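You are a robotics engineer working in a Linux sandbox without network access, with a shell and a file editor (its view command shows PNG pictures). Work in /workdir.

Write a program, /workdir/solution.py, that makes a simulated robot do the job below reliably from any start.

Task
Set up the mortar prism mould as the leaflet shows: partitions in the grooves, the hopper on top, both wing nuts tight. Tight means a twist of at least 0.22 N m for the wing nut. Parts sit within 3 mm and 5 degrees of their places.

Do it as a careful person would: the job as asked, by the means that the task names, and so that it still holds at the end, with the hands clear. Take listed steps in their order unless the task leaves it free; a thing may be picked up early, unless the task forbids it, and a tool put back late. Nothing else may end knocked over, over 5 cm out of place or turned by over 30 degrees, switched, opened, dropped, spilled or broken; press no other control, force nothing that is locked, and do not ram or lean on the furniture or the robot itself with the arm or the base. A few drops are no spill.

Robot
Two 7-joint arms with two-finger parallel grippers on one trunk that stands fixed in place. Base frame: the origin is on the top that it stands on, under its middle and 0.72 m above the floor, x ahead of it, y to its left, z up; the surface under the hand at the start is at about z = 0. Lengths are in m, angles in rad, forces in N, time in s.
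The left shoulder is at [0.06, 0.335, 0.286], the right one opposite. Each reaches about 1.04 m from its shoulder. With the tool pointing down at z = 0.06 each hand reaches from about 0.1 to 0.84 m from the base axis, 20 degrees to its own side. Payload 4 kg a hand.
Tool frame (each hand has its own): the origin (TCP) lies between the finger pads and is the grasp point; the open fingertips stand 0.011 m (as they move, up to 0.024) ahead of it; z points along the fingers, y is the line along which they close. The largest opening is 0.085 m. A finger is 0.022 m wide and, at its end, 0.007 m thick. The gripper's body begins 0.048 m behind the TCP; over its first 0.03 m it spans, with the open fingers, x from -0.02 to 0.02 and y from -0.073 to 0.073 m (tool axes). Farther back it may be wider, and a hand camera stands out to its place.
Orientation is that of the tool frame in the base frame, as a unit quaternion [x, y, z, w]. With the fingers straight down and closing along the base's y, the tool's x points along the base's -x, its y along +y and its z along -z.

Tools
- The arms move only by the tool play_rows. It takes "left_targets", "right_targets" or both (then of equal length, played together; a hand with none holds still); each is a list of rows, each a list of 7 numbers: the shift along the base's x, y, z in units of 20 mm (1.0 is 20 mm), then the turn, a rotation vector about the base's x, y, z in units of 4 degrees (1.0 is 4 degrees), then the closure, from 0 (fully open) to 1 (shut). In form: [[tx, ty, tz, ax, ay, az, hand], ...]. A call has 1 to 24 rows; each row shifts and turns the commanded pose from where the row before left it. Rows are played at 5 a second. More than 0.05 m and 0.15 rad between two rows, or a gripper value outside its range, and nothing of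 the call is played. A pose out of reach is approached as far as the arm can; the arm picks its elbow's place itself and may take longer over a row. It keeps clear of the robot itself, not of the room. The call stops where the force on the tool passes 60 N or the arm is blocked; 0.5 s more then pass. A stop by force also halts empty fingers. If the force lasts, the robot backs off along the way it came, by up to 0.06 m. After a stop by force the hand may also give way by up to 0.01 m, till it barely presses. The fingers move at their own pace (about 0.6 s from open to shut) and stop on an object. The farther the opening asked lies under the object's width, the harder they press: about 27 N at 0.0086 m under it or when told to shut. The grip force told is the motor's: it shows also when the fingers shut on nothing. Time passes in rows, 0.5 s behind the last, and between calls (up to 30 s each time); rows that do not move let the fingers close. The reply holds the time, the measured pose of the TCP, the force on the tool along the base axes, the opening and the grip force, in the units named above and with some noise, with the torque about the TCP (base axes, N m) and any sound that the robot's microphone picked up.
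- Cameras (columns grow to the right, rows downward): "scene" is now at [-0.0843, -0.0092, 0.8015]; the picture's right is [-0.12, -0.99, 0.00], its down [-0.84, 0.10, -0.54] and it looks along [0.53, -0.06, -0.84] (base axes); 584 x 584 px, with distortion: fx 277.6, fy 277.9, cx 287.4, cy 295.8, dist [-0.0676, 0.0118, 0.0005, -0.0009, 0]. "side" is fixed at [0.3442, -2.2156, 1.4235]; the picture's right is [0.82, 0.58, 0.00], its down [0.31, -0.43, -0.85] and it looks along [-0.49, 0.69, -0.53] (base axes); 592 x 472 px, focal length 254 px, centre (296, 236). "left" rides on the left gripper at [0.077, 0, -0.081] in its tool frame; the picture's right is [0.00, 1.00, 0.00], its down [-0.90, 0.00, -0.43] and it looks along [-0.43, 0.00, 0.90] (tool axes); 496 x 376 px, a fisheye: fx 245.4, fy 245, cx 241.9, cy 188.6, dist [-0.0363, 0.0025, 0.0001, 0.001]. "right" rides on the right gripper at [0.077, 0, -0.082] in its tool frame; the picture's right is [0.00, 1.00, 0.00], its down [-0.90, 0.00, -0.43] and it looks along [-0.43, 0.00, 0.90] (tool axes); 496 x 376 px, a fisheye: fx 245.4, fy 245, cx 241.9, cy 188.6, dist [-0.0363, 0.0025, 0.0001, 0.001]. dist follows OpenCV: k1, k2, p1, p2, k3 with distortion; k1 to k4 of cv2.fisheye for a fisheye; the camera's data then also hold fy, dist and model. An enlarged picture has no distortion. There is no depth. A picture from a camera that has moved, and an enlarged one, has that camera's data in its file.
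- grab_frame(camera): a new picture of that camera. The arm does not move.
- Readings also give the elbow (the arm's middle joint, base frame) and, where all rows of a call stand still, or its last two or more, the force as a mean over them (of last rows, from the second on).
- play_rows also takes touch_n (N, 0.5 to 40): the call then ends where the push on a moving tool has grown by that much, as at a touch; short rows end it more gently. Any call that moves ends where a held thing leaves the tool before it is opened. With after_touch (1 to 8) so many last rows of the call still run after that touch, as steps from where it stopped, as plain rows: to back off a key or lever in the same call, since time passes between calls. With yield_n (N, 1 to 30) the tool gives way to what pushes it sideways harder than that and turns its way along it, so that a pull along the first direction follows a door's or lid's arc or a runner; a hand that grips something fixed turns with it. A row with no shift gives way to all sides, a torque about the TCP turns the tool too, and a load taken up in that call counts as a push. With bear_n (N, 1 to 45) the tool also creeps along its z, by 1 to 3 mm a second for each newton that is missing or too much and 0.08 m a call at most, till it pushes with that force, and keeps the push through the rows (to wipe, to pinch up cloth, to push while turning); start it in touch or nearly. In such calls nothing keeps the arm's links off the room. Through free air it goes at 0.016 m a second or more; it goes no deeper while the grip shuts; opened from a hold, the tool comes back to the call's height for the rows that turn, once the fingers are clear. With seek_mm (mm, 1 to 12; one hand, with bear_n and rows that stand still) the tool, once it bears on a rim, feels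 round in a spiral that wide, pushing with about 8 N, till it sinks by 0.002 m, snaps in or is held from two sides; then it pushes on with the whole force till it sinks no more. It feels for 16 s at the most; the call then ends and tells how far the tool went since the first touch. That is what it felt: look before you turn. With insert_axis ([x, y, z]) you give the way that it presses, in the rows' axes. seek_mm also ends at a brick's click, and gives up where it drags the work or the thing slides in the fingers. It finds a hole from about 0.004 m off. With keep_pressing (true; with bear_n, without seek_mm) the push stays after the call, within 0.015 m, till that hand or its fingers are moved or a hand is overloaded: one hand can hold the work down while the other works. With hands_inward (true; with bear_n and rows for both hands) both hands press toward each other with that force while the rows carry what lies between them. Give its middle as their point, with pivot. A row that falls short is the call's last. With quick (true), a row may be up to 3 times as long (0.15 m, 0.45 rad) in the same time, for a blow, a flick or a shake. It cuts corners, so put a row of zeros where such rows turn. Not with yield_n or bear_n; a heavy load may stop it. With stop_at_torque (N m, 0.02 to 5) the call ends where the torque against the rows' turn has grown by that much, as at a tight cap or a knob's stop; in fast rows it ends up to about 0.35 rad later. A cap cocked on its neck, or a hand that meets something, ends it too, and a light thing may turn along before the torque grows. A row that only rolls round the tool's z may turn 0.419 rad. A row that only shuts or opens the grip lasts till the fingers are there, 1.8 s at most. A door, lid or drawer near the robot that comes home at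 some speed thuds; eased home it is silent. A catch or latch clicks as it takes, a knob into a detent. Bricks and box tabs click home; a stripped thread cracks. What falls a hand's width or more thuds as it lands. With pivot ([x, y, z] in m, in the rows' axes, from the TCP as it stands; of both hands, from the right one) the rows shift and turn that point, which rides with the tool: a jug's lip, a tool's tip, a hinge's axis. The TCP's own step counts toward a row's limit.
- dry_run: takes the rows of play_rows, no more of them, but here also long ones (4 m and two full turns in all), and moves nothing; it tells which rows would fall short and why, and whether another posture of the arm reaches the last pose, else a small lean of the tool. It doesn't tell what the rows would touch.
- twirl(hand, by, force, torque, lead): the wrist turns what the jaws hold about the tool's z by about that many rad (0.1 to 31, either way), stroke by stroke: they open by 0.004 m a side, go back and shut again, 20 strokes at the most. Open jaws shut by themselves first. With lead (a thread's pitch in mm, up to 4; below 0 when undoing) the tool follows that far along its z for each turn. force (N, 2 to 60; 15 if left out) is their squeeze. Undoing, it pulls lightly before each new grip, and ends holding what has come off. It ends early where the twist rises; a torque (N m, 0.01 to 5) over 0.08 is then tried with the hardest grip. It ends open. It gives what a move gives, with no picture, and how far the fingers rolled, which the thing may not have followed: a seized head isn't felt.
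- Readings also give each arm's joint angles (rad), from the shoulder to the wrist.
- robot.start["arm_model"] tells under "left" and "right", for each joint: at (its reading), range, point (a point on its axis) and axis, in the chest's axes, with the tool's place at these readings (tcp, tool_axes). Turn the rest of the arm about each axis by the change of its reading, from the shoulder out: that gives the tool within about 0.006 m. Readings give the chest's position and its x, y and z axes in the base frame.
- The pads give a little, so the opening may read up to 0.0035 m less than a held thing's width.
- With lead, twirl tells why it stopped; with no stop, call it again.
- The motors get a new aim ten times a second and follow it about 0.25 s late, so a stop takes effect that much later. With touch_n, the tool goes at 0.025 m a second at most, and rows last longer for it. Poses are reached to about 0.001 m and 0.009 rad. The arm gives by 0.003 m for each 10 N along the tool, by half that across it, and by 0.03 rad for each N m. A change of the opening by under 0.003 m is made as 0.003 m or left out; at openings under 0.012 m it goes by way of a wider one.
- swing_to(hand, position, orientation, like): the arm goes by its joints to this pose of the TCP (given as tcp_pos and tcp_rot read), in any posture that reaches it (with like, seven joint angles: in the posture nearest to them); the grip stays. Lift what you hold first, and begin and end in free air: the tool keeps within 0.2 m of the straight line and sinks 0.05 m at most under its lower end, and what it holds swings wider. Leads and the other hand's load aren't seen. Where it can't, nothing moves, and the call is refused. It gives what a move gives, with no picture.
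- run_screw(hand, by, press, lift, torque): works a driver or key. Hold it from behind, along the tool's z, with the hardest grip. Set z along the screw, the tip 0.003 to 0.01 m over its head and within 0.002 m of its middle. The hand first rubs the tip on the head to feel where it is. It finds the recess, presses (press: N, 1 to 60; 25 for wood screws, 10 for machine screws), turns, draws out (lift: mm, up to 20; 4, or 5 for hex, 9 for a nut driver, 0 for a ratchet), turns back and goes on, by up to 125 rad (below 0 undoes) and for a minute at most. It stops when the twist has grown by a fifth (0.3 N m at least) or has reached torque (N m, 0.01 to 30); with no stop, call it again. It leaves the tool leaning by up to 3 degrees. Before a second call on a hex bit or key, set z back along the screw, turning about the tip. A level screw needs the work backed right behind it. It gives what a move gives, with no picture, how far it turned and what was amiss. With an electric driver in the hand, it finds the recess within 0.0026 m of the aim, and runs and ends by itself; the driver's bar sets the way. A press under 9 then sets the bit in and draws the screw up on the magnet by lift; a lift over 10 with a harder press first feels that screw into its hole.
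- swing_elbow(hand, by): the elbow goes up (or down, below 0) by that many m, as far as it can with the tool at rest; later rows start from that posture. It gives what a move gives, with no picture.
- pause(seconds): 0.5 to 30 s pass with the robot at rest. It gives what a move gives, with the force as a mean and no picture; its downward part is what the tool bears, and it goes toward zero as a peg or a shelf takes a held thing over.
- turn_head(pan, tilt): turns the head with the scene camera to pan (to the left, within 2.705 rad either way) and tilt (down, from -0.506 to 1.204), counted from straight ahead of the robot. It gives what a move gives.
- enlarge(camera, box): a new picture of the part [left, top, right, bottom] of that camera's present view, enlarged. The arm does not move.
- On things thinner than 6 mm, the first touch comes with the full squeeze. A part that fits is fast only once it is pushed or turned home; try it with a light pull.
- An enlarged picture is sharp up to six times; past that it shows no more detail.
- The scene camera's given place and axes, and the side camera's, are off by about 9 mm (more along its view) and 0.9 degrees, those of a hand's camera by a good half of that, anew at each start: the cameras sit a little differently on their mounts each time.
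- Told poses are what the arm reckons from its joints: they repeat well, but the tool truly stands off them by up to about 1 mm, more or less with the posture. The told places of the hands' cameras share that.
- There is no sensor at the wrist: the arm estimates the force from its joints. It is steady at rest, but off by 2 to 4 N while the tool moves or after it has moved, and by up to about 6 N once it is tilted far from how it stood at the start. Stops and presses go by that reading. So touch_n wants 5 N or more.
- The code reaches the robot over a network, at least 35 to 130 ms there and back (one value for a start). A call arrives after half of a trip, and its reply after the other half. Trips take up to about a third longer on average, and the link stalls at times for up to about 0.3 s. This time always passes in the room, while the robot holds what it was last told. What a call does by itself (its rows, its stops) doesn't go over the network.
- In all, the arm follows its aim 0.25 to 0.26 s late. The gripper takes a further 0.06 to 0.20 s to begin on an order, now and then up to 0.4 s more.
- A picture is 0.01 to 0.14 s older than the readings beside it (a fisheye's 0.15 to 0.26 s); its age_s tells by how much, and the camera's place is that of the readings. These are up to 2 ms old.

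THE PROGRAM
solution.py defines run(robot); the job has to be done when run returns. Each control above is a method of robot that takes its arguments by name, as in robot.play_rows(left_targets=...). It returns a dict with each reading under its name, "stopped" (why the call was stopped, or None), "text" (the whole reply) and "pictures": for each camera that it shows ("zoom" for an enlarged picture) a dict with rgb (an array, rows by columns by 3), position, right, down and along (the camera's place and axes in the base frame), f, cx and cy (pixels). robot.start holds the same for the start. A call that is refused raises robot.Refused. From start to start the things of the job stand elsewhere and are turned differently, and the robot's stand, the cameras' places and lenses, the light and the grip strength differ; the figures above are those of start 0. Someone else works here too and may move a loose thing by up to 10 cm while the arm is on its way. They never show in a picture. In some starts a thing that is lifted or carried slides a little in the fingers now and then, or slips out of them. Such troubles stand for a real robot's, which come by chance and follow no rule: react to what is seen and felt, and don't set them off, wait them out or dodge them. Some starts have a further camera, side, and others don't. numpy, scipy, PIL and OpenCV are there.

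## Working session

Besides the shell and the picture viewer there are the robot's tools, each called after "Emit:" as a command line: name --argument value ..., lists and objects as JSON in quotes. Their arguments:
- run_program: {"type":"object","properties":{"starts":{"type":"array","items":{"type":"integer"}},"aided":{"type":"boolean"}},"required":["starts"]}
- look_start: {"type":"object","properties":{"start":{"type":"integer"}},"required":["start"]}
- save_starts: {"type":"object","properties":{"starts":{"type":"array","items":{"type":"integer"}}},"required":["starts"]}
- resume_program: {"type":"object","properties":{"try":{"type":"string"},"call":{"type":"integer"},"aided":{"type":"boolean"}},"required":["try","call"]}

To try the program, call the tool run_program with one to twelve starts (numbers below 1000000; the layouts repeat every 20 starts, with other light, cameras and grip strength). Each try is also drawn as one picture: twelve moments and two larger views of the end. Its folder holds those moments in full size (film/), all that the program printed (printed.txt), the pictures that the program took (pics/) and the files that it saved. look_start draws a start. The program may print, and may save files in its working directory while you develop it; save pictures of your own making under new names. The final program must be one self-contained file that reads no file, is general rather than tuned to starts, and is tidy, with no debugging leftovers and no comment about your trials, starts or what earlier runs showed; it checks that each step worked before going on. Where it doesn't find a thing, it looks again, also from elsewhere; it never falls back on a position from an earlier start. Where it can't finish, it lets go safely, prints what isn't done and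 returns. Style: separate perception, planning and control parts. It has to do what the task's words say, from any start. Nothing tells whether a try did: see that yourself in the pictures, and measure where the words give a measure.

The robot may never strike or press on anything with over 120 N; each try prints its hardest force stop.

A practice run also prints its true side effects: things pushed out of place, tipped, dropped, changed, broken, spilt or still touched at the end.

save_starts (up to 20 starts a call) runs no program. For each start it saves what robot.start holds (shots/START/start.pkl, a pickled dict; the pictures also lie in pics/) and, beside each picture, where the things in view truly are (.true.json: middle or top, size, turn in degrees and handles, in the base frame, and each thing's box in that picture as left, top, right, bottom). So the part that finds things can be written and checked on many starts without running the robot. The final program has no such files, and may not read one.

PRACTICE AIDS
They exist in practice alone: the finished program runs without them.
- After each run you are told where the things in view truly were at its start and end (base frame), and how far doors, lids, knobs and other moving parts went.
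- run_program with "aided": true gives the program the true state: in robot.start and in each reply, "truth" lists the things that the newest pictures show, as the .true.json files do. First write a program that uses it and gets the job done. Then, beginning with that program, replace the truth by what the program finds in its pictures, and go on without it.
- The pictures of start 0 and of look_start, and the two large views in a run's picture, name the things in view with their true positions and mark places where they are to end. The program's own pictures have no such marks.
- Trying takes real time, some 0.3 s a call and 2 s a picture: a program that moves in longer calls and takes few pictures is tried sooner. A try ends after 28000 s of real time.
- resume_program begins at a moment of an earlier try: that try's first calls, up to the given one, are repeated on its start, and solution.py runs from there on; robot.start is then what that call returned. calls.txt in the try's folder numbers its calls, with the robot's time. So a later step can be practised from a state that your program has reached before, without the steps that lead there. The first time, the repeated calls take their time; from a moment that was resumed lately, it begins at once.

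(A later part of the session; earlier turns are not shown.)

```bash
cd /workdir/dev && cat src/d_parts.py src/r_scene.py
```

```text
# ======================================================================
# The parts of the kit
# ======================================================================

BASE_HALF, BASE_TOP = (0.100, 0.145), 0.012
PIN_X, PIN_Y, PIN_TOP = 0.050, 0.087, 0.0263
STUD_Y, STUD_TOP, COLLAR_TOP = 0.128, 0.095, 0.0512
PLATE_HEIGHT = 0.040
END_PLATE_SIZE, PARTITION_SIZE = np.array([(0.180, 0.014, PLATE_HEIGHT), (0.166, 0.010, PLATE_HEIGHT)])
LEAFLET_LEAN = 22 * DEG
GROOVES, GROOVE_WIDTH, GROOVE_DEPTH = (-0.075, -0.025, 0.025, 0.075), 0.0114, 0.0036
HOPPER_HEIGHT, EAR_THICKNESS = 0.028, 0.006
SLEEVE_HEIGHT, SLEEVE_RADIUS = 0.026, 0.011
HUB_HEIGHT, HUB_RADIUS, NUT_HEIGHT, NUT_SPAN = 0.013, 0.009, 0.025, 0.042
NUT_TRAVEL = 7 * MM
WING = [(0.009, 0.003), (0.0138, 0.0043), (0.021, 0.015), (0.0205, 0.023), (0.0155, 0.025), (0.009, 0.0135)]


def base_shape():
    """The base plate. Origin: on the table under its middle; the studs lie along y."""
    hx, hy = BASE_HALF
    shape = Shape(box(-hx, hx, -hy, hy, 0, BASE_TOP - 0.5 * MM))
    shape.rectangle(-hx + 0.6 * MM, hx - 0.6 * MM, -hy + 0.6 * MM, hy - 0.6 * MM, BASE_TOP, 5 * MM, 0.4)
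    for b in (-1, 1):
        y = b * STUD_Y
        shape.solids += cylinder(0, y, 0.008, 0, COLLAR_TOP) + cylinder(0, y, 0.004, 0, STUD_TOP - MM)
        shape.circle(0, y, 0.0031, STUD_TOP, 12)
        shape.circle(0, y, 0.008, COLLAR_TOP, 24)
        shape.shaft(0, y, 0.004, COLLAR_TOP, STUD_TOP, 12)
        shape.shaft(0, y, 0.008, BASE_TOP, COLLAR_TOP, 6, 0.5)
        for a in (-1, 1):
            shape.solids += cylinder(a * PIN_X, b * PIN_Y, 0.003, 0, PIN_TOP - 2 * MM)
            shape.circle(a * PIN_X, b * PIN_Y, 0.0017, PIN_TOP, 12)
            shape.circle(a * 0.085, b * 0.130, 0.00335, 0.0145, 16)
            shape.hole(a * 0.085, b * 0.130, 0.0016, 0.0145, 8)
    return shape


def end_plate_shape():
    """An end plate. Origin: its middle; x runs along it, z up, and the grooves face +y."""
    hx, hy, hz = END_PLATE_SIZE / 2
    corners = [(-hx, hy), (-hx, -hy), (hx, -hy), (hx, hy)]
    solids = box(-hx, hx, -hy, hy - GROOVE_DEPTH, -hz, hz)
    for x in GROOVES[::-1]:
        a, b = x + GROOVE_WIDTH / 2, x - GROOVE_WIDTH / 2
        solids += box(corners[-1][0], a, 0, hy, -hz, hz)
        corners += [(a, hy), (a, hy - GROOVE_DEPTH), (b, hy - GROOVE_DEPTH), (b, hy)]
    shape = Shape(solids + box(corners[-1][0], -hx, 0, hy, -hz, hz))
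    for z in (-hz, hz):
        shape.outline([(x, y, z) for x, y in corners], 2.5 * MM)
        for x in (-PIN_X, PIN_X):
            shape.hole(x, 0, 0.0034, z, 20)
    for x, y in corners:
        shape.line((x, y, -hz), (x, y, hz), 5 * MM, 0.6)
    return shape


def partition_shape():
    """A partition, with bevelled edges. Origin: its middle; x runs along it, z up."""
    half, bevel = PARTITION_SIZE / 2, MM
    shape = Shape(Solids([np.eye(4)], [half - bevel / 2], [False]))
    for i, a, b in itertools.product(range(3), (-1, 1), (-1, 1)):
        along, u, v = np.roll(np.eye(3), -i, axis=0) * [[1], [a], [b]]
        middle, end = (u + v) * (half - bevel / 2), along * (half - bevel)
        shape.line(middle - end, middle + end, min(end.sum() / 8, 3 * MM), 1.0, unit(u + v), (u - v) * bevel / 2)
    return shape


def hopper_shape():
    """The hopper. Origin: the middle of its underside; the ears lie along x."""
    top, ear = HOPPER_HEIGHT, EAR_THICKNESS
    shape = Shape(union(box(a * 0.080, a * 0.086, -0.076, 0.076, 0, top)
                        + box(-0.086, 0.086, a * 0.070, a * 0.076, 0, top)
                        + box(-0.086, 0.086, a * 0.022, a * 0.028, 0, top)
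                        + box(a * 0.086, a * 0.142, -0.014, 0.014, 0, ear) for a in (-1, 1)))
    shape.rectangle(-0.086, 0.086, -0.076, 0.076, top - 0.3 * MM, 5 * MM)
    for y0, y1 in ((-0.070, -0.028), (-0.022, 0.022), (0.028, 0.070)):
        shape.rectangle(0.080, -0.080, y0, y1, top - 0.3 * MM, 5 * MM)
    for a in (-1, 1):
        for b in (-1, 1):
            shape.line((a * 0.086, b * 0.0138, ear), (a * 0.142, b * 0.0138, ear))
        shape.line((a * 0.1418, -0.014, ear), (a * 0.1418, 0.014, ear))
        shape.hole(a * STUD_Y, 0, 0.005, ear, 20)
    return shape


def sleeve_shape():
    """A sleeve. Origin: its middle; z is its axis."""
    half = SLEEVE_HEIGHT / 2
    shape = Shape(cylinder(0, 0, SLEEVE_RADIUS, -half, half))
    for z in (-half, half):
        shape.circle(0, 0, SLEEVE_RADIUS - 0.1 * MM, z, 40)
        shape.hole(0, 0, 0.0056, z, 20, 0.5)
    shape.shaft(0, 0, SLEEVE_RADIUS, -half, half, 10)
    return shape


def nut_shape():
    """A wing nut. Origin: the middle of its underside; z is its axis, the wings lie along x."""
    wing = (box(-0.0035, 0.0035, -0.0022, 0.0022, -0.0095, 0.0095).at(shift(0.0145, 0, 0.014) @ turn(Y, 0.54))
            + box(0.016, 0.0205, -0.0022, 0.0022, 0.015, 0.023))
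    shape = Shape(cylinder(0, 0, HUB_RADIUS, 0, HUB_HEIGHT) + wing + wing.at(turn(Z, np.pi)))
    for z in (0, HUB_HEIGHT):
        shape.circle(0, 0, HUB_RADIUS - 0.1 * MM, z, 32)
        shape.hole(0, 0, 0.005, z, 20, 0.7)
    shape.shaft(0, 0, HUB_RADIUS, 0, HUB_HEIGHT, 6)
    for a, y in itertools.product((-1, 1), (-0.0017, 0.0017)):
        for (x0, z0), (x1, z1) in zip(WING, WING[1:]):
            shape.line((a * x0, y, z0), (a * x1, y, z1), 1.5 * MM, 0.7)
    return shape


class Rest:
    """One way in which a part lies on the bench.

    `lay` is the part's pose in a level frame at `height`; the look repeats after the yaw `period`;
    `play` is how far it may be off this way of lying: in height, and in tilt about x and y.
    """

    def __init__(self, name, shape, lay, height, period, play):
        self.name, self.lay, self.height, self.period, self.play = name, lay, height, period, play
        self.shape = Group([(shape, lay)])
        self.lowest = -self.shape.points[:, 2].min()


class Kind:
    """A kind of part: how many there are, its colour, its shape and the ways it can lie."""

    def __init__(self, name, count, colour, shape, rests):
        self.name, self.count, self.colour, self.shape = name, count, colour, shape
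        self.rests = [Rest(label, shape, *details) for label, *details in rests]
        self.spheres = covering_spheres(shape.solids, 0.01)


def plate_kind(name, count, shape, size, faces):
    """`faces` are the quarter turns that lay the plate on a face that looks different."""
    rests = [("upright", np.eye(4), PLATE_HEIGHT / 2 + 3 * MM, len(faces) * np.pi, (5 * MM, 0.02, 0.002))]
    rests += [("flat", turn(X, face * np.pi / 2), size[1] / 2 + MM, np.pi, (4 * MM, 0.08, 0.03)) for face in faces]
    return Kind(name, count, None, shape, rests)


LEVEL = (0.3 * MM, 0.003, 0.003)
ON_SIDE = turn(X, np.pi / 2)
BASE = Kind("base", 1, "red", base_shape(), [("upright", np.eye(4), 0, np.pi, (0.1 * MM, 1e-4, 1e-4))])
END_PLATE = plate_kind("end plate", 2, end_plate_shape(), END_PLATE_SIZE, (1, -1))
PARTITION = plate_kind("partition", 4, partition_shape(), PARTITION_SIZE, (1,))
HOPPER = Kind("hopper", 1, "green", hopper_shape(), [("upright", np.eye(4), 0, np.pi, (2 * MM, 0.02, 0.01))])
SLEEVE = Kind("sleeve", 2, "black", sleeve_shape(), [
    ("upright", np.eye(4), SLEEVE_HEIGHT / 2, 0, LEVEL), ("lying", ON_SIDE, SLEEVE_RADIUS, np.pi, LEVEL)])
NUT = Kind("wing nut", 2, "gold", nut_shape(), [
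    ("upright", shift(0, 0, -0.01), 0.01, np.pi, LEVEL),
    *[("lying", turn(Y, roll) @ ON_SIDE @ shift(0, 0, -0.011), HUB_RADIUS, 2 * np.pi, (0.3 * MM, 0.003, 0.15))
      for roll in (0, -0.3, 0.3)],
    ("on its wings", turn(X, 2.09) @ shift(0, 0, -0.011), 0.0088, 2 * np.pi, (0.5 * MM, 0.03, 0.01))])
THICKNESS = {END_PLATE: END_PLATE_SIZE[1], PARTITION: PARTITION_SIZE[1]}
PARTS = (END_PLATE, PARTITION, HOPPER, SLEEVE, NUT)


# ======================================================================
# Planning: the scene, the leaflet's steps, and ways to hold each part
# ======================================================================

BENCH = box(-1, 2, -2, 2, -1, 0)
HALF_TURN = turn(Z, np.pi)


class Slot:
    """A part's place in the base plate's frame. From `depth` above it the part can touch the mould."""

    def __init__(self, kind, seat, depth):
        self.kind, self.seat, self.depth = kind, seat, depth
        self.thing, self.tight = None, False

    @property
    def done(self):
        return bool(self.thing) and (self.tight or self.kind is not NUT)


def leaflet_steps():
    plates, rim = BASE_TOP + PLATE_HEIGHT / 2, BASE_TOP + PLATE_HEIGHT
    ears = rim + EAR_THICKNESS
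    return [[Slot(END_PLATE, turn(Z, yaw) @ shift(0, -PIN_Y, plates), PIN_TOP - BASE_TOP) for yaw in (0, np.pi)],
            [Slot(PARTITION, flat_pose(x, 0, plates, np.pi / 2), PLATE_HEIGHT) for x in GROOVES],
            [Slot(HOPPER, flat_pose(0, 0, rim, np.pi / 2), STUD_TOP - rim)],
            [Slot(SLEEVE, shift(0, y, ears + SLEEVE_HEIGHT / 2), STUD_TOP - ears) for y in (-STUD_Y, STUD_Y)],
            [Slot(NUT, shift(0, y, STUD_TOP - 4 * MM), 4 * MM) for y in (-STUD_Y, STUD_Y)]]


class Scene:
    """What is known of the room, the base plate, the loose parts and those set in their slots."""

    def __init__(self):
        self.room, self.base, self.things = Solids(), None, []
        self.steps = leaflet_steps()
        self.spots, self.elbow_room = np.empty((0, 3)), np.empty(0)

    @property
    def slots(self):
        return [slot for step in self.steps for slot in step]

    def vacant(self, kind):
        return [slot for slot in self.slots if slot.kind is kind and not slot.thing]

    def open_slots(self):
        """The unfinished slots of the leaflet's first unfinished step."""
        return next(filter(None, ([slot for slot in step if not slot.done] for step in self.steps)), [])

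    def assembled(self):
        return [self.base] + [slot.thing for slot in self.slots if slot.thing]

    def wanted(self):
        return {kind: len(self.vacant(kind)) for kind in PARTS}

    def fixed(self):
        return self.room + union(thing.solids for thing in self.assembled())

    def obstacles(self, without=None):
        return self.fixed() + union(thing.solids for thing in self.things if thing is not without)

    def mould(self):
        """All that is assembled, as one shape in the base plate's frame."""
        back = inverse(self.base.frame)
        return Group([(thing.kind.shape, back @ thing.pose) for thing in self.assembled()])

    def seat(self, slot):
        """Where the slot's part has to go. Partitions follow the end plates, which have play on their pins."""
        seat = self.base.frame @ slot.seat
        if slot.kind is PARTITION:
            ends = []
            for plate in (other.thing for other in self.steps[0]):
                grooves = apply(plate.pose, [(x, 0, 0) for x in GROOVES])
                ends.append(grooves[np.linalg.norm(grooves - seat[:3, 3], axis=1).argmin()])
            way = ends[1] - ends[0]
            seat = flat_pose(*np.mean(ends, axis=0)[:2], seat[2, 3], np.arctan2(way[1], way[0]))
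        return seat

    def bare_round(self, points):
        """How far the bare bench top reaches round the points, at the least."""
        nearest = np.linalg.norm(self.spots[:, None, :2] - points[::1 + len(points) // 40, :2], axis=2).argmin(axis=0)
        return self.elbow_room[nearest].min()

    def replace(self, thing, other=None):
        self.things = [t for t in self.things if t is not thing] + [other] * bool(other)

    def supposing(self, thing, other):
        """This scene with one loose thing put in another's stead."""
        scene = copy.copy(self)
        scene.replace(thing, other)
        return scene

    def when_due(self, kind):
        """This scene as it will be when the turn of that kind of part has come."""
        scene = copy.copy(self)
        scene.steps = [[copy.copy(slot) for slot in step] for step in self.steps]
        for slot in itertools.takewhile(lambda slot: slot.kind is not kind, scene.slots):
            slot.thing = slot.thing or standing(slot.kind, scene.seat(slot))
            scene.things = [thing for thing in scene.things if thing.kind is not slot.kind]
        return scene


def standing(kind, part):
    """The thing for an upright part at that pose."""
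    rest = kind.rests[0]
    frame = part @ inverse(rest.lay)
    return Thing(kind, rest, frame, 1.0, frame[2, 3] - rest.height)


def symmetries(kind, flips=False):
    """The turns that leave a part looking the same; with `flips`, also those that stand it on its head."""
    count = {END_PLATE: 1, SLEEVE: 12}.get(kind, 2)
    turns = [turn(Z, 2 * np.pi * i / count) for i in range(count)]
    return turns + [S @ turn(Y, np.pi) for S in turns if flips and kind in (SLEEVE, PARTITION)]


class Grip:
    """A way to hold a part. `contact` is the middle of the pads' touch, with the tool's axes, in the part's frame.

    The pads cover the length `bite` of the part, and `width` of it lies between them.
    """

    def __init__(self, contact, bite, width, cost=0.0, rolls=(0,)):
        self.contact, self.bite, self.width, self.cost, self.rolls = contact, bite, width, cost, rolls
        self.tool = self.rolled(0)

    def rolled(self, roll):
        """The tool's pose; with a roll about the part's x, the closing jaws tip the part to suit them."""
        centre = pose(self.contact[:3, 3])
        tip = shift(0, 0, self.bite / 2 - tip_ahead(self.width))
        return centre @ turn(X, roll) @ inverse(centre) @ self.contact @ tip


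def from_above(x, top, bite, width, pitch, cost, rolls=(0,)):
    contact = shift(x, 0, top - bite / 2 * np.cos(pitch)) @ DOWN @ turn(Y, pitch)
    return Grip(contact, bite, width, cost + abs(pitch) / (30 * DEG), rolls)


def grips_for(kind):
    """The grips in which a part can be set into the mould."""
    pitches = np.array([0, -12, 12, -25, 25, -35, 35]) * DEG
    if kind is HOPPER:
        return [from_above(0, HOPPER_HEIGHT, 0.018, 0.056, pitch, 0) for pitch in pitches[:5]]
    if kind is SLEEVE:
        return [from_above(0, SLEEVE_HEIGHT / 2, bite, 2 * SLEEVE_RADIUS, pitch, 200 * (0.016 - bite))
                for bite in (0.016, 0.010) for pitch in (*pitches, -50 * DEG, 50 * DEG)]
    if kind is NUT:
        return [from_above(0, HUB_HEIGHT, 0.010, 2 * HUB_RADIUS, 0, 0)]
    rolls = np.array([0, -10, 10, -18, 18, -26, 26, -34, 34, -42, 42]) * DEG
    grips = [from_above(x, PLATE_HEIGHT / 2, bite, THICKNESS[kind], pitch, 120 * (abs(x) + 0.02 - bite), rolls)
             for x in ((0, -0.012, 0.012) if kind is PARTITION else (0,))
             for bite in (0.020, 0.014) for pitch in pitches]
    turned = [Grip(HALF_TURN @ grip.contact, grip.bite, grip.width, grip.cost, rolls) for grip in grips]
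    return grips + turned * (kind is END_PLATE)


def hub_end_grips():
    """Grips for a nut on its side: on the end faces of its hub, above the thin wings."""
    axis, grips = shift(0, 0, HUB_HEIGHT / 2) @ turn(X, np.pi / 2), []
    bite, rolls = 4 * MM, np.array([0, -8, 8, -16, 16]) * DEG
    for pitch in (0, -10, 10):
        contact = axis @ turn(Y, pitch * DEG) @ shift(0, 0, bite / 2 - HUB_RADIUS)
        grips += [Grip(contact @ side, bite, HUB_HEIGHT, abs(pitch) / 20, rolls) for side in (np.eye(4), HALF_TURN)]
    return grips
```

```bash
cd /workdir/dev && cat src/t_control.py src/w_skills.py
```

```text
# ======================================================================
# Control: one arm with its gripper and camera
# ======================================================================

STRETCH = 9


class Setback(Exception):
    """A step did not go as planned."""


class Lost(Setback):
    """A part is not where it was thought to be."""


class Link:
    """The connection to the robot, with its newest readings."""

    def __init__(self, robot):
        self.robot, self.readings = robot, dict(robot.start)

    def call(self, name, **arguments):
        try:
            reply = getattr(self.robot, name)(**arguments)
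        except self.robot.Refused as refusal:
            raise Setback(f"{name} was refused: {refusal}") from None
        self.readings.update(reply)
        return reply


class Held:
    """A part in the jaws: its pose in the tool frame, and the least opening that still holds it."""

    def __init__(self, kind, grip, in_tool):
        self.kind, self.grip, self.in_tool, self.least = kind, grip, in_tool, 0.6 * grip.width - 2 * MM


class Arm:
    def __init__(self, link, side):
        self.link, self.side = link, side
        start = link.robot.start
        chest = pose(start["chest position"], np.array(start["chest axes"]).T)
        self.kinematics = Kinematics(start["arm_model"][side], chest)
        self.mount = Mount()
        self.lens = View(start["pictures"][side], Mount())
        self.lens_in_tool = inverse(self.pose) @ self.lens.told
        self.closure = 1 - min(self.opening / FULL_OPENING, 1)
        self.held, self.other, self.parked_body, self.base_frame = None, None, None, None

    def reading(self, name):
        return self.link.readings[f"{self.side}_{name}"]

    @property
    def pose(self):
        return pose(self.reading("tcp_pos"), Rotation.from_quat(self.reading("tcp_rot")).as_matrix())

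    @property
    def joints(self):
        return np.array(self.reading("joint angles"))

    @property
    def opening(self):
        return float(np.clip(self.reading("opening"), 0, FULL_OPENING))

    @property
    def force(self):
        return np.array(self.reading("ft_force"))

    @property
    def twist(self):
        return self.reading("moment")[2]

    @property
    def part(self):
        """The pose of the held part."""
        return self.pose @ self.held.in_tool

    def tool_for(self, part):
        """The tool pose that brings the held part to that pose."""
        return part @ inverse(self.held.in_tool)

    def rows_to(self, poses):
        rows, last = [], self.pose
        for T in poses:
            rows.append([*(T[:3, 3] - last[:3, 3]) / 0.02, *rotation_between(last, T) / (4 * DEG), self.closure])
            last = T
        return [[float(v) for v in row] for row in rows]

    def order(self, name, **arguments):
        """One call that moves this arm. Returns why it stopped early, if it did."""
        stopped = self.link.call(name, **arguments)["stopped"]
        if self.held and self.opening < self.held.least:
            name, self.held = self.held.kind.name, None
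            raise Lost(f"the {name} slipped out of the jaws")
        return stopped

    def play(self, poses, **options):
        """Lead the tool through the poses. A held part that only shifts in the jaws does not end the move."""
        jolts = 0
        while poses:
            poses = straight(self.pose, poses[0], step=0.048, turn_step=0.145) + poses[1:]
            part, poses = poses[:24], poses[24:]
            stopped = self.order("play_rows", **{f"{self.side}_targets": self.rows_to(part)}, **options)
            if stopped and "left the tool" in stopped and jolts < 5:
                reached = np.argmin([distance(T, self.pose) + 0.1 * angle_between(T, self.pose) for T in part])
                poses, jolts = part[reached:] + poses, jolts + 1
            elif stopped:
                return stopped
        return None

    def set_opening(self, opening):
        self.closure = float(np.clip(1 - opening / FULL_OPENING, 0, 1))
        self.rest(1)

    def rest(self, rows=2, **options):
        still = [[0.0] * 6 + [self.closure]] * rows
        return self.order("play_rows", **{f"{self.side}_targets": still}, **options)

    def move(self, goal, step=0.03, **options):
        return self.play(straight(self.pose, goal, step=step), **options)

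    def travel(self, poses, still_clear):
        """Play the poses stretch by stretch, as long as the rest is clear from the posture that the arm has come to."""
        for i in range(0, len(poses), STRETCH):
            if i and not still_clear(poses[i:]):
                return False
            stopped = self.play(poses[i:i + STRETCH])
            if stopped:
                raise Setback(f"the {self.side} arm was stopped: {stopped}")
        return True

    def swing(self, T, joints):
        stopped = self.order("swing_to", hand=self.side, position=T[:3, 3].tolist(), like=joints.tolist(),
                             orientation=Rotation.from_matrix(T[:3, :3]).as_quat().tolist())
        if stopped and "left the tool" not in stopped:
            raise Setback(f"the {self.side} arm was stopped: {stopped}")
        return not stopped

    def links(self):
        """The arm from its foot to its wrist, as spheres."""
        centres, radii, _ = link_spheres(self.kinematics, self.joints[None])
        x, y, z = self.kinematics.shoulder
        return Spheres(centres[0], radii) + Spheres(lattice([x], [y], np.linspace(0.03, z, 7)), 0.05)

    def hand(self):
        """The hand and what it holds, as spheres in the tool frame."""
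        load = self.held.kind.spheres.at(self.held.in_tool) if self.held else Spheres()
        return gripper_spheres(round(self.opening, 3)) + load

    def body(self):
        return self.links() + self.hand().at(self.pose)

    def view(self, picture):
        return View(picture, self.mount, gripper_solids(self.opening).at(self.pose), self.links() + self.other.body())

    def look_around(self):
        """A whole picture from the hand's camera."""
        return self.view(self.link.call("grab_frame", camera=self.side)["pictures"][self.side])

    def look(self, points, margin=8):
        """An enlarged picture of the points from the hand's camera."""
        pixels = self.lens.project(points, self.pose @ self.lens_in_tool @ self.mount.error)
        size = np.array([self.lens.width, self.lens.height])
        pixels = np.clip(pixels, 0, size)
        low, high = pixels.min(axis=0) - margin, pixels.max(axis=0) + margin
        half = np.clip((high - low).max() / 2, 42, 170)
        middle = np.clip((low + high) / 2, half, size - half)
        frame = [int(v) for v in (*(middle - half), *(middle + half))]
        picture = self.link.call("enlarge", camera=self.side, box=frame)["pictures"]["zoom"]
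        return self.view(picture)


# ======================================================================
# Control: handling the parts
# ======================================================================

TOUCH, PUSH = 9, 10
HOVER_HIGH, HOVER_LOW = 0.045, 0.012
TIGHT = 0.4
SEATED = 2.5 * MM
AIM_OFFSETS = 0.7 * MM * np.array([(0, 0), (0, 0), (1, 1), (-1, -1), (1, -1), (-1, 1)])


class Fitter(Cell):
    """Takes parts, lays them down and sets them into the mould."""

    def inspect(self, arm, thing):
        """The thing as the hand's camera shows it from close by."""
        arm.rest(1)
        found = recognise(arm.look(thing.points, margin=25), thing, self.scene.obstacles(thing))
        self.scene.replace(thing, found)
        if not found:
            raise Lost(f"the {thing.kind.name} is not where it was seen")
        return found

    def line_up(self, plan, choose):
        """Bring the hand before the thing, and plan anew for what it sees there till the plan holds."""
        arm = plan.arm
        self.park(arm.other)
        for _ in range(3):
            arm.set_opening(plan.pick.opening)
            self.go(arm, [backed(plan.pick.tool)], [plan.pick.tool])
            thing = self.inspect(arm, plan.thing)
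            plan = choose(thing, [arm]) if thing.kind is plan.thing.kind else None
            if not plan or distance(backed(plan.pick.tool), arm.pose) < 0.015 > angle_between(plan.pick.tool, arm.pose) / 20:
                break
        return plan

    def grasp(self, plan):
        """Bring the jaws round the thing and close them."""
        arm, stance, grip = plan.arm, plan.pick, plan.grip
        arm.set_opening(stance.opening)
        self.go(arm, [backed(stance.tool)], [stance.tool])
        stopped = arm.move(backed(stance.tool, 0.008), 0.008, touch_n=TOUCH) or arm.move(stance.tool, 0.004, touch_n=TOUCH)
        if not stopped:
            arm.set_opening(0)
        if stopped or not -5 * MM < arm.opening - grip.width < 3 * MM:
            arm.set_opening(stance.opening)
            arm.move(backed(stance.tool))
            raise Lost(f"the jaws did not close on the {plan.thing.kind.name} as planned")
        arm.held = Held(plan.thing.kind, grip, inverse(grip.tool))
        self.scene.replace(plan.thing)

    def take(self, plan):
        arm = plan.arm
        self.grasp(plan)
        if arm.move(lifted(plan.pick.tool, 0.02), 0.005, touch_n=17) or arm.move(lifted(plan.pick.tool)):
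            arm.move(plan.pick.tool, 0.004, touch_n=TOUCH)
            self.release(arm, plan.pick)
            raise Lost(f"the {plan.thing.kind.name} does not come free")

    def refit(self, arm, points=(), jolted=False):
        """Look at the held part, and at further points, and note how the part sits in the jaws.

        A partition shows little but its top edge, so its end under the camera is looked at closely too.
        """
        arm.rest(2)
        kind = arm.held.kind
        views = [arm.look(np.vstack([apply(arm.part, kind.shape.points), *points]))]
        if kind is PARTITION:
            ends = apply(arm.part, lattice([-0.076, 0.076], [0], [-PLATE_HEIGHT / 2, PLATE_HEIGHT / 2]))
            views.append(arm.look(ends[[np.linalg.norm(ends - views[0].eye, axis=1).argmin()]]))
        fit = fit_held(views, kind, arm.part, arm.pose, self.scene.obstacles(), jolted)
        if fit.support > 0.4:
            arm.held.in_tool = inverse(arm.pose) @ fit.pose
        return views

    def release(self, arm, stance):
        arm.held = None
        arm.set_opening(stance.opening)
        arm.move(stance.way(arm.pose, 0.012), 0.004)
        arm.move(stance.way(arm.pose, APPROACH - 0.012))

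    def lay_down(self, plan):
        arm, goal = plan.arm, plan.place.tool @ inverse(plan.grip.tool)
        self.go(arm, [arm.tool_for(lifted(goal, HOVER_HIGH))], [arm.tool_for(goal)])
        self.refit(arm)
        if not arm.move(arm.tool_for(lifted(goal, 0.006)), 0.008, touch_n=TOUCH):
            arm.move(arm.tool_for(lifted(goal, -0.001)), 0.002, touch_n=6)
        say('  down',six(arm.pose),arm.force,arm.opening)
        self.release(arm, plan.place)
        truth(self.link,plan.result.kind.name,plan.result.pose)
        self.scene.replace(None, plan.result)

    def let_go(self, arm):
        """Put away what the hand holds; where that cannot be done, lower it onto what is below and open."""
        if arm.held:
            with contextlib.suppress(Setback):
                plan = Planner(self.scene, [arm]).putting_away(arm, standing(arm.held.kind, arm.part), arm.held.grip)
                if plan:
                    self.lay_down(plan)
        if arm.held:
            stance = Stance(arm.pose, arm.opening + 0.012, lifted)
            arm.held = None
            arm.move(lifted(arm.pose, 0.02 - arm.pose[2, 3]), 0.005, touch_n=TOUCH)
            self.release(arm, stance)
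            raise Lost("a part had to be let go")

    @staticmethod
    def lead_into_grooves(arm, entry):
        """Dip a partition's far end and nose it into its groove; then let the near end down, wagging it."""
        far = -np.sign(arm.pose[:3, 0] @ entry[:3, 0])
        corner = shift(far * PARTITION_SIZE[0] / 2, 0, -PLATE_HEIGHT / 2)

        def tool(ahead, aside, depth, dip, wag):
            there = shift(far * ahead * MM, aside * MM, -depth * MM) @ turn(Z, wag * DEG) @ turn(Y, far * dip * DEG)
            return arm.tool_for(entry @ corner @ there @ inverse(corner))

        waves = np.sin(np.arange(1, 21) * np.pi / 4)
        arm.play([tool(-6, 0, depth, dip, 0) for depth, dip in ((-3, 0), (-3, 0), (1, 1.6), (6, 3.3), (6, 3.3))]
                 + [tool(ahead, 2 * wave, 6, 3.3, 0) for ahead, wave in zip(np.linspace(-3, 2, 16), waves)])
        say('   nosed',six(inverse(entry)@arm.part),arm.force,arm.reading('moment'))
        arm.play([tool(2, 0, 6, dip, 0.9 * wave) for dip, wave in zip(np.linspace(2.2, 0, 20), waves)] + [tool(0, 0, 8, 0, 0)] * 2)

    def lower_into(self, arm, slot, goal, offset):
        """Aim by pictures of both the part and the mould, and lower the part. Returns how far it stays too high."""
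        kind = slot.kind
        arm.move(arm.tool_for(lifted(goal, slot.depth + HOVER_LOW)))
        views = self.refit(arm, [apply(lifted(goal, by), kind.shape.points) for by in (0, -0.05 * (kind is NUT))])
        frame = fit_mould(views, self.scene, arm.base_frame, kind.shape.solids.at(arm.part))
        goal = frame @ inverse(arm.base_frame) @ goal @ shift(*offset)
        if kind is PARTITION:
            self.lead_into_grooves(arm, lifted(goal, slot.depth))
            say('   felt',six(inverse(lifted(goal, slot.depth))@arm.part),arm.force,arm.reading('moment')); truth(self.link,'partition',arm.part)
        else:
            arm.move(arm.tool_for(lifted(goal, slot.depth + 0.003)))

        def press_down():
            arm.move(lifted(arm.pose, goal[2, 3] - arm.part[2, 3] - 0.004), 0.004, touch_n=7)
            return arm.part[2, 3] - goal[2, 3]

        height = press_down()
        if height > SEATED and kind is not PARTITION:
            say('   seek from', round(height*1e3,1))
            arm.rest(2, bear_n=PUSH, seek_mm=3)
            height = press_down()
        elif SEATED < height < 0.012:
            height = press_down()
        return height

    def insert(self, arm, slot, goal):
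        """Set the held part into its slot. A partition that misses its grooves swings, and has to be grasped anew."""
        goal = arm.base_frame @ inverse(self.scene.base.frame) @ goal
        self.go(arm, [arm.tool_for(lifted(goal, slot.depth + HOVER_HIGH))], [arm.tool_for(goal)])
        self.refit(arm)
        for offset in AIM_OFFSETS[:1 if slot.kind is PARTITION else None]:
            height = self.lower_into(arm, slot, goal, offset)
            if height < SEATED:
                return
            arm.move(lifted(arm.pose, slot.depth + HOVER_HIGH - height), 0.01)
            self.refit(arm, jolted=True)
        raise Setback(f"the {slot.kind.name} does not go in")

    def confirm(self, arm, slot, part):
        """Look at a part that was let go in its slot, and note it there if it sits right."""
        scene = self.scene
        arm.rest(1)
        views = [arm.look(apply(part, slot.kind.shape.points), margin=25)]
        seat = arm.base_frame @ inverse(scene.base.frame) @ scene.seat(slot)
        guesses = [flat_pose(*seat[:2, 3], part[2, 3] if slot.kind is NUT else seat[2, 3], yaw_of(part)), part]
        if slot.kind is NUT:
            guesses += [guesses[0] @ turn(Z, yaw * DEG) for yaw in range(-45, 46, 15)]
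        slot.thing = None
        slot.thing = find_seated(views, scene, arm.base_frame, slot, guesses)
        if not slot.thing:
            raise Lost(f"the {slot.kind.name} does not sit right")

    def screw_on(self, arm):
        """Turn the held nut down its stud by half turns till it is tight."""
        start = arm.pose
        for _ in range(20):
            T = arm.pose
            stopped = arm.play([T @ turn(Z, a) for a in np.linspace(0, np.pi, 13)[1:]], bear_n=4, stop_at_torque=0.25)
            say('stroke',arm.pose[:3,3],round(rotation_between(T,arm.pose)[2]/DEG),arm.opening,arm.force,arm.reading('moment')); truth(self.link,'nut',arm.pose)
            if stopped:
                break
            held, arm.held = arm.held, None
            arm.set_opening(NUT_SPAN + 0.012)
            T = pose([*start[:2, 3], arm.pose[2, 3]], start[:3, :3])
            arm.play([T @ turn(Z, a) for a in np.linspace(np.pi, 0, 9)])
            arm.set_opening(0)
            arm.held = held
        arm.rest(3); say(arm.joints,arm.reading('moment'))
        for k in range(10):
            arm.play([arm.pose@turn(Z,.1)]); arm.rest(3); say('more',arm.pose[:3,3],round(yaw_of(arm.pose)/DEG),arm.opening,arm.force,arm.reading('moment')); truth(self.link,'nut',arm.pose)
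            if abs(arm.twist)>0.5: break

    def perform(self, plan):
        arm = plan.arm
        self.take(plan)
        if not plan.slot:
            return self.lay_down(plan)
        self.insert(arm, plan.slot, plan.place.tool @ inverse(plan.grip.tool))
        if plan.slot.kind is NUT:
            self.screw_on(arm)
            plan.place.opening = NUT_SPAN + 0.012
            plan.slot.tight = True
        part = arm.part
        self.release(arm, plan.place)
        self.confirm(arm, plan.slot, part)
```

```bash
cd /workdir/dev && cat src/s_plan.py src/y_job.py src/v_survey.py
```

```text
# ======================================================================
# Planning: picking and placing
# ======================================================================

APPROACH = 0.065
AMPLE_GAP, LEAST_GAP = 5 * MM, 1.5 * MM
CLUTTER_HEIGHT = 0.035
STROKE = np.pi
TIPPING_TILT, TIPPING_OPENING = 33 * DEG, HUB_HEIGHT + 5 * MM


def backed(tool, by=APPROACH):
    return tool @ shift(0, 0, -by)


def lifted(T, by=APPROACH):
    return moved(T, by * Z)


class Stance:
    """A tool pose at which to close or open the jaws, the opening that leaves the most room, and the way out."""

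    def __init__(self, tool, opening, way, cost=0.0):
        self.tool, self.opening, self.way, self.cost = tool, opening, way, cost


def find_stance(solids, part, grip, roll, way):
    """The stance for a grip on a part at that pose, reached along `way`; None if the hand has no room."""
    tool = part @ grip.rolled(roll)
    shut = gripper_spheres(grip.width)
    if tool[2, 2] > -0.6 or (carried(shut, [tool])[0, :, 2] - shut.radii).min() < 1.2 * MM:
        return None
    least = body_gap(solids, shut, [tool]).min()
    if least < LEAST_GAP:
        return None
    poses = [way(tool, by) for by in (0, 0.012, 0.03, APPROACH)]
    width, options = grip.width * np.cos(roll) + grip.bite * abs(np.sin(roll)), []
    for play in (0.008, 0.005, 0.0035, 0.0025):
        opening = round(width + 2 * play, 3)
        gap = body_gap(solids, gripper_spheres(opening), poses).min()
        options.append((min(gap, least, 0.8 * play, AMPLE_GAP), opening))
        if gap > 0.8 * play:
            break
    gap, opening = max(options)
    return Stance(tool, opening, way, 3 * abs(roll) + 4 * (1 - gap / AMPLE_GAP)) if gap >= LEAST_GAP else None


class Transfer:
    """One arm takes a thing in a grip, and sets it into a slot or lays it down as `result`."""

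    def __init__(self, arm, thing, grip, pick, place, cost):
        self.arm, self.thing, self.grip, self.pick, self.place, self.cost = arm, thing, grip, pick, place, cost
        self.slot, self.result = None, None


def cheapest(plans):
    return min((plan for plan in plans if plan), key=lambda plan: plan.cost, default=None)


class Planner:
    """Plans the next move of a part, for any of the given arms."""

    def __init__(self, scene, arms):
        self.scene, self.arms = scene, arms

    def able(self, arm, thing, poses):
        """Whether the arm can lead its tool through the poses while the other arm is parked."""
        solids = BENCH + self.scene.obstacles(thing)
        router = Router(arm.kinematics, solids, arm.other.parked_body, gripper_spheres(0.03))
        return len(router.postures(poses[0], poses[1:])) > 0

    def near(self, place, without):
        solids = self.scene.obstacles(without)
        return solids.only(solids.gaps(place[None])[:, 0] < 0.3)

    @staticmethod
    def picks(solids, thing, grip):
        for S in symmetries(thing.kind, flips=True):
            for roll in grip.rolls:
                stance = find_stance(solids, thing.pose @ S, grip, roll, backed)
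                if stance:
                    yield stance
                    if stance.cost < 3 * abs(roll) + 0.5:
                        break

    @staticmethod
    def strain(arm, pick, place):
        """The cost of reaching far, and of turning the wrist far or near to its limit."""
        shoulder = arm.kinematics.shoulder
        rolls = [wrap(yaw_of(T) - np.arctan2(*(T[:2, 3] - shoulder[:2])[::-1])) for T in (pick, place)]
        reach = sum(np.linalg.norm(T[:2, 3] - shoulder[:2]) for T in (pick, place))
        at_hand = distance(backed(pick), arm.pose) < 0.03 and angle_between(pick, arm.pose) < 0.2
        return 2 * reach + 0.15 * abs(rolls[0] - rolls[1]) + 0.1 * sum(np.abs(rolls)) - 0.5 * at_hand

    def placing(self, solids, goal, grip):
        """The stance for setting a part down at the goal, or None.

        A nut that is held by its hub's ends is stood on its rim, so near upright that it rights itself when let go.
        """
        out = -grip.tool[:3, 2]
        if abs(out[2]) > 0.1:
            return find_stance(solids, goal, grip, 0, lifted)
        rim = pose(-HUB_RADIUS * out)
        tool = goal @ rim @ turn(np.cross(out, Z), TIPPING_TILT) @ inverse(rim) @ grip.tool
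        hand, poses = gripper_spheres(TIPPING_OPENING), [tool, backed(tool, 0.02), backed(tool), lifted(tool, 0.02)]
        centres = apply(tool, hand.centres)
        low = centres[centres[:, 2] - hand.radii < CLUTTER_HEIGHT]
        if body_gap(solids, hand, poses).min() < AMPLE_GAP or self.scene.bare_round(low) < 0.015:
            return None
        return Stance(tool, TIPPING_OPENING, backed)

    def transfer(self, thing, grips, goals, depth=0.0, turns=0.0):
        """The cheapest way to bring a thing to one of the goals and to turn it there, or None."""
        at_pick, at_place = self.near(thing.place, thing), self.near(goals[0][:3, 3], thing)

        @functools.cache
        def can_pick(arm, pick):
            return self.able(arm, thing, [backed(pick.tool), pick.tool, lifted(pick.tool)])

        @functools.cache
        def can_place(arm, place):
            turning = [place.tool @ turn(Z, turns * share) for share in (0.5, 1) if turns]
            return self.able(arm, thing, [lifted(place.tool, APPROACH + depth), place.tool, *turning, place.way(place.tool)])

        best = None
        for grip in sorted(grips, key=lambda grip: grip.cost):
            if best and best.cost < grip.cost + 1.2:
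                break
            places = [place for place in (self.placing(at_place, goal, grip) for goal in goals) if place]
            plans = [Transfer(arm, thing, grip, pick, place,
                              grip.cost + pick.cost + place.cost + self.strain(arm, pick.tool, place.tool))
                     for pick in (self.picks(at_pick, thing, grip) if places else ())
                     for place in places for arm in self.arms]
            plans = sorted((plan for plan in plans if not best or plan.cost < best.cost), key=lambda plan: plan.cost)
            best = next((p for p in plans if can_pick(p.arm, p.pick) and can_place(p.arm, p.place)), best)
        return best

    def into_slot(self, thing):
        """The transfer of a thing into a vacant slot, or None."""
        kind, plans = thing.kind, []
        if thing.rest.name != "upright" and kind is not SLEEVE:
            return None
        for slot in self.scene.vacant(kind)[:1 if kind is PARTITION else 2]:
            turns = [turn(Z, yaw) for yaw in np.arange(8) * np.pi / 4] if kind is NUT else symmetries(kind)
            goals = [self.scene.seat(slot) @ S for S in turns]
            plans.append(self.transfer(thing, grips_for(kind), goals, slot.depth, 1.1 * STROKE * (kind is NUT)))
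            if plans[-1]:
                plans[-1].slot = slot
        return cheapest(plans)

    @staticmethod
    def carrying(thing):
        """The grips in which a thing can be carried to a resting place."""
        return hub_end_grips() if thing.kind is NUT and thing.rest.name != "upright" else grips_for(thing.kind)

    def graspable(self, thing, worst=np.inf):
        solids = self.near(thing.place, thing)
        return any(pick.cost + grip.cost < worst and self.able(arm, thing, [backed(pick.tool), pick.tool])
                   for grip in self.carrying(thing) for pick in self.picks(solids, thing, grip) for arm in self.arms)

    def resting_places(self, thing):
        """The thing as it could stand on the bare bench or base plate, handy places first."""
        scene, solids, rest = self.scene, self.scene.obstacles(thing), thing.kind.rests[0]
        seats = np.array([scene.seat(slot)[:3, 3] for slot in scene.vacant(thing.kind)[:1] if thing.kind is not PARTITION]
                         or [scene.base.place])
        spots, room = scene.spots[scene.elbow_room > 0.045], scene.elbow_room[scene.elbow_room > 0.045]
        way = np.linalg.norm(spots - seats[0], axis=1) + 0.5 * np.linalg.norm(spots - thing.place, axis=1)
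        spots = spots[np.argsort(way + 3 * np.maximum(0.2 - spots[:, 0], 0) - 4 * np.minimum(room, 0.08))]
        tried = []
        for spot in [scene.base.place] * (thing.kind is END_PLATE) + list(spots):
            if not within_reach(spot) or any(np.linalg.norm(spot - other) < 0.04 for other in tried):
                continue
            tried.append(spot)
            ground = ground_at(scene.base, spot)
            standing_out = solids.only(solids.corners()[..., 2].max(axis=1) > ground + MM)
            for yaw in yaw_of(thing.frame) + np.array([0, 1, -1, 2, -2, 3, -3, 4]) * np.pi / 4:
                there = Thing(thing.kind, rest, flat_pose(*spot[:2], ground + rest.lowest, yaw), 1.0, ground)
                if standing_out.gaps(there.points).min() > 0.025 and (ground or scene.bare_round(there.points) > 0.025):
                    yield there
            if len(tried) > 60:
                return

    def staging(self, thing, helpers):
        """A transfer to a resting place from which the helpers can set the thing into its slot, or None."""
        turns = symmetries(thing.kind) if thing.kind is SLEEVE else [np.eye(4)]
        for there in self.resting_places(thing) if self.graspable(thing) else ():
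            plan = self.transfer(thing, self.carrying(thing), [there.pose @ S for S in turns])
            if plan and Planner(self.scene.supposing(thing, there).when_due(thing.kind), helpers).into_slot(there):
                plan.result = there
                return plan
        return None

    def putting_away(self, arm, thing, grip):
        """A transfer that lays a thing, which the arm holds already, in a resting place; or None."""
        for there in self.resting_places(thing):
            place = self.placing(self.near(there.place, thing), there.pose, grip)
            if place and self.able(arm, thing, [lifted(place.tool), place.tool, place.way(place.tool)]):
                plan = Transfer(arm, thing, grip, None, place, place.cost)
                plan.result = there
                return plan
        return None

    def tightening(self, slot):
        """The transfer that takes a nut on its stud and only turns it, or None."""
        scene = copy.copy(self.scene)
        scene.steps = [[other for other in step if other is not slot] for step in scene.steps]
        solids = Planner(scene, self.arms).near(slot.thing.place, None)
        grip = grips_for(NUT)[0]
        plans = [Transfer(arm, slot.thing, grip, pick, pick, self.strain(arm, pick.tool, pick.tool))
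                 for pick in self.picks(solids, slot.thing, grip) for arm in self.arms]
        return cheapest(plan for plan in plans if self.able(
            plan.arm, None, [backed(plan.pick.tool)] + [plan.pick.tool @ turn(Z, a * STROKE) for a in (0, 0.55, 1.1)]))

    def next_move(self, things, helpers):
        """A move for one of the things: straight into a slot if possible, else to a resting place."""
        return (cheapest(self.into_slot(thing) for thing in things)
                or next(filter(None, (self.staging(thing, helpers) for thing in things)), None))


# ======================================================================
# The job
# ======================================================================

MOST_MOVES, MOST_SETBACKS_IN_A_ROW = 60, 5


class Job:
    """Follows the leaflet step by step, and takes up a step again where it went wrong."""

    def __init__(self, robot):
        self.fitter = Fitter(robot)
        self.scene, self.arms = self.fitter.scene, self.fitter.arms
        self.surveyed = False

    def move(self, things, choose):
        plan = choose(things, self.arms)
        if not plan:
            raise Lost("no part for this step can be found and taken")
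        plan = self.fitter.line_up(plan, lambda thing, arms: choose([thing], arms))
        if plan:
            self.fitter.perform(plan)

    def onward(self, things, arms):
        return Planner(self.scene, arms).next_move(things, self.arms)

    def aside(self, things, arms):
        return Planner(self.scene, arms).staging(things[0], self.arms)

    def clear_the_way(self):
        """Small parts that the finished mould would wall in are first laid where they can be taken."""
        due = self.scene.open_slots()[0].kind
        for thing in [thing for thing in self.scene.things if thing.kind in (SLEEVE, NUT) and thing.kind is not due]:
            if not Planner(self.scene.when_due(thing.kind), self.arms).graspable(thing, 2.5) and self.aside([thing], self.arms):
                self.move([thing], self.aside)

    def advance(self):
        """Make one move toward the leaflet's next step."""
        for arm in self.arms:
            self.fitter.let_go(arm)
        if not self.surveyed:
            self.fitter.survey()
            self.surveyed = True
            return self.clear_the_way()
        kind = self.scene.open_slots()[0].kind
        things = [thing for thing in self.scene.things if thing.kind is kind]
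        lying = [thing for thing in things if kind is NUT and thing.rest.name != "upright"]
        self.move(lying or things, self.onward)

    def run(self):
        self.fitter.first_look()
        setbacks = 0
        for _ in range(MOST_MOVES):
            if not self.scene.open_slots() or setbacks >= MOST_SETBACKS_IN_A_ROW:
                break
            done = sum(slot.done for slot in self.scene.slots)
            try:
                self.advance()
            except Setback as setback:
                say('SETBACK', repr(setback))
                if STRICT: raise
                self.surveyed &= not isinstance(setback, Lost)
                setbacks += 1
            if sum(slot.done for slot in self.scene.slots) > done:
                setbacks = 0
        for arm in self.arms:
            self.fitter.park(arm)


def run(robot):
    Job(robot).run()


# ======================================================================
# Control: travelling and surveying
# ======================================================================

PARK_OFFSET = 0.4
VANTAGES = ((0.0, 0.28), (0.07, 0.24), (0.03, 0.2))


def downward(x, y, z, yaw):
    """The tool pointing down; at yaw 0 its camera is on the side of the base's +x."""
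    return flat_pose(x, y, z, yaw) @ DOWN


class Cell:
    """The two arms and the scene that they work in."""

    def __init__(self, robot):
        self.link, self.scene = Link(robot), Scene()
        self.left, self.right = self.arms = Arm(self.link, "left"), Arm(self.link, "right")
        self.left.other, self.right.other = self.right, self.left
        self.vantages = itertools.cycle(VANTAGES)

    def go(self, arm, goals, then=()):
        """Travel to one of the goals, from which the arm can go on through `then`."""
        router = Router(arm.kinematics, BENCH + self.scene.obstacles(), arm.other.body(), arm.hand())

        def still_clear(poses):
            return router.follows(arm.joints, poses) is not None

        for _ in range(5):
            route = router.best_route(arm.joints, arm.pose, goals, then)
            if not route:
                break
            predicted(router, arm, route)
            if (arm.travel(route.before, still_clear) and all(arm.swing(*swing) for swing in route.swings)
                    and arm.travel(route.after, still_clear) and router.follows(arm.joints, [arm.pose], then) is not None):
                return predicted(router, arm)
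            say('   replan', arm.joints)
        raise Setback(f"the {arm.side} arm finds no clear way")

    def hover(self, arm, x, y, z, yaw):
        """Bring the tool to about that place, pointing down, and let it come to rest."""
        inward = -np.sign(y - self.scene.base.place[1])
        self.go(arm, [downward(x + dx, y + inward * dy, z, yaw + turned * DEG)
                      for dy in (0, 0.04, 0.08) for dx in (0, 0.05) for turned in (0, -15, 15, -30, 30)])
        arm.rest(1)

    def park(self, arm):
        """Take the arm well aside of the base plate."""
        x, y, _ = self.scene.base.place
        aside = np.sign(arm.kinematics.shoulder[1])
        if aside * (arm.pose[1, 3] - y) < PARK_OFFSET - 0.09 or arm.pose[2, 3] < 0.23:
            self.hover(arm, x, y + aside * PARK_OFFSET, 0.28, 0)
        arm.parked_body = arm.body()

    def first_look(self):
        """Find the walls and the base plate, roughly, in the pictures of the start."""
        pictures = self.link.robot.start["pictures"]
        views = [arm.view(pictures[arm.side]) for arm in self.arms]
        views.append(View(pictures["scene"], Mount(), None, self.left.body() + self.right.body()))
        self.scene.room = BenchMap(views).room().grown(0.01)
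        bases = [poses[0] for view in views for poses in find_by_colour(view, BASE)]
        base = max(bases, key=lambda thing: thing.score)
        base.frame = flat_pose(*base.place, wrap(yaw_of(base.frame), np.pi))
        self.scene.base = base

    def calibrate(self, arm):
        """Fit the camera's mount, and the base plate, to three close views of the plate."""
        base, views = self.scene.base, []
        for yaw in (np.pi, np.pi / 2, 0):
            self.hover(arm, *base.place[:2], 0.19, yaw)
            views.append(arm.look(base.points, margin=20))
        found = [poses[0] for view in views for poses in find_by_colour(view, BASE) if poses[0].score > 0.85]
        if found:
            yaw = np.mean([wrap(yaw_of(thing.frame), np.pi) for thing in found])
            base.frame = flat_pose(*np.mean([thing.place for thing in found], axis=0), yaw)
        for reach in (0.008, 0.003):
            base = base.fitted(views, reach, mount=arm.mount)
        if base.score < 0.5:
            raise Setback("the base plate does not show clearly")
        self.scene.base, arm.base_frame = base, base.frame

    def note_seated(self, arm, views):
        """Note the parts that sit in their slots already, as one may that slipped out of the jaws over it."""
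        scene = self.scene
        for step in scene.steps:
            for slot in (slot for slot in step if not slot.thing):
                seat = arm.base_frame @ inverse(scene.base.frame) @ scene.seat(slot)
                guesses = [seat] if slot.kind is not NUT else [
                    lifted(seat, -share * NUT_TRAVEL) @ turn(Z, yaw * DEG) for share in (0, 0.5, 1) for yaw in range(0, 180, 20)]
                slot.thing = find_seated(views, scene, arm.base_frame, slot, guesses)
            if not all(slot.thing for slot in step):
                return

    def survey(self):
        """Look over the whole bench with both hands' cameras, from other places each time, and list the loose parts."""
        scene, views, close = self.scene, [], {arm: [] for arm in self.arms}
        ahead, height = next(self.vantages)
        for arm, steps in ((self.right, (-0.38, -0.19, 0)), (self.left, (0.4, 0.2, 0))):
            self.park(arm.other)
            for yaw, order in ((np.pi, steps), (0, steps[::-1])):
                for step in order:
                    self.hover(arm, scene.base.place[0] + ahead, scene.base.place[1] + step, height, yaw)
                    views.append(arm.look_around())
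                    if step == 0 and arm.base_frame is not None:
                        close[arm].append(arm.look(scene.base.points))
                if arm.base_frame is None:
                    self.calibrate(arm)
        self.park(self.left)
        self.note_seated(self.left, close[self.left])
        bench = BenchMap(views)
        if not len(scene.spots):
            scene.room = bench.room().grown(0.005)
        scene.things = find_parts(views, scene.base, scene.fixed(), scene.wanted())
        scene.spots, scene.elbow_room = bench.elbow_room(union(t.solids for t in scene.things if t.kind.colour))
```

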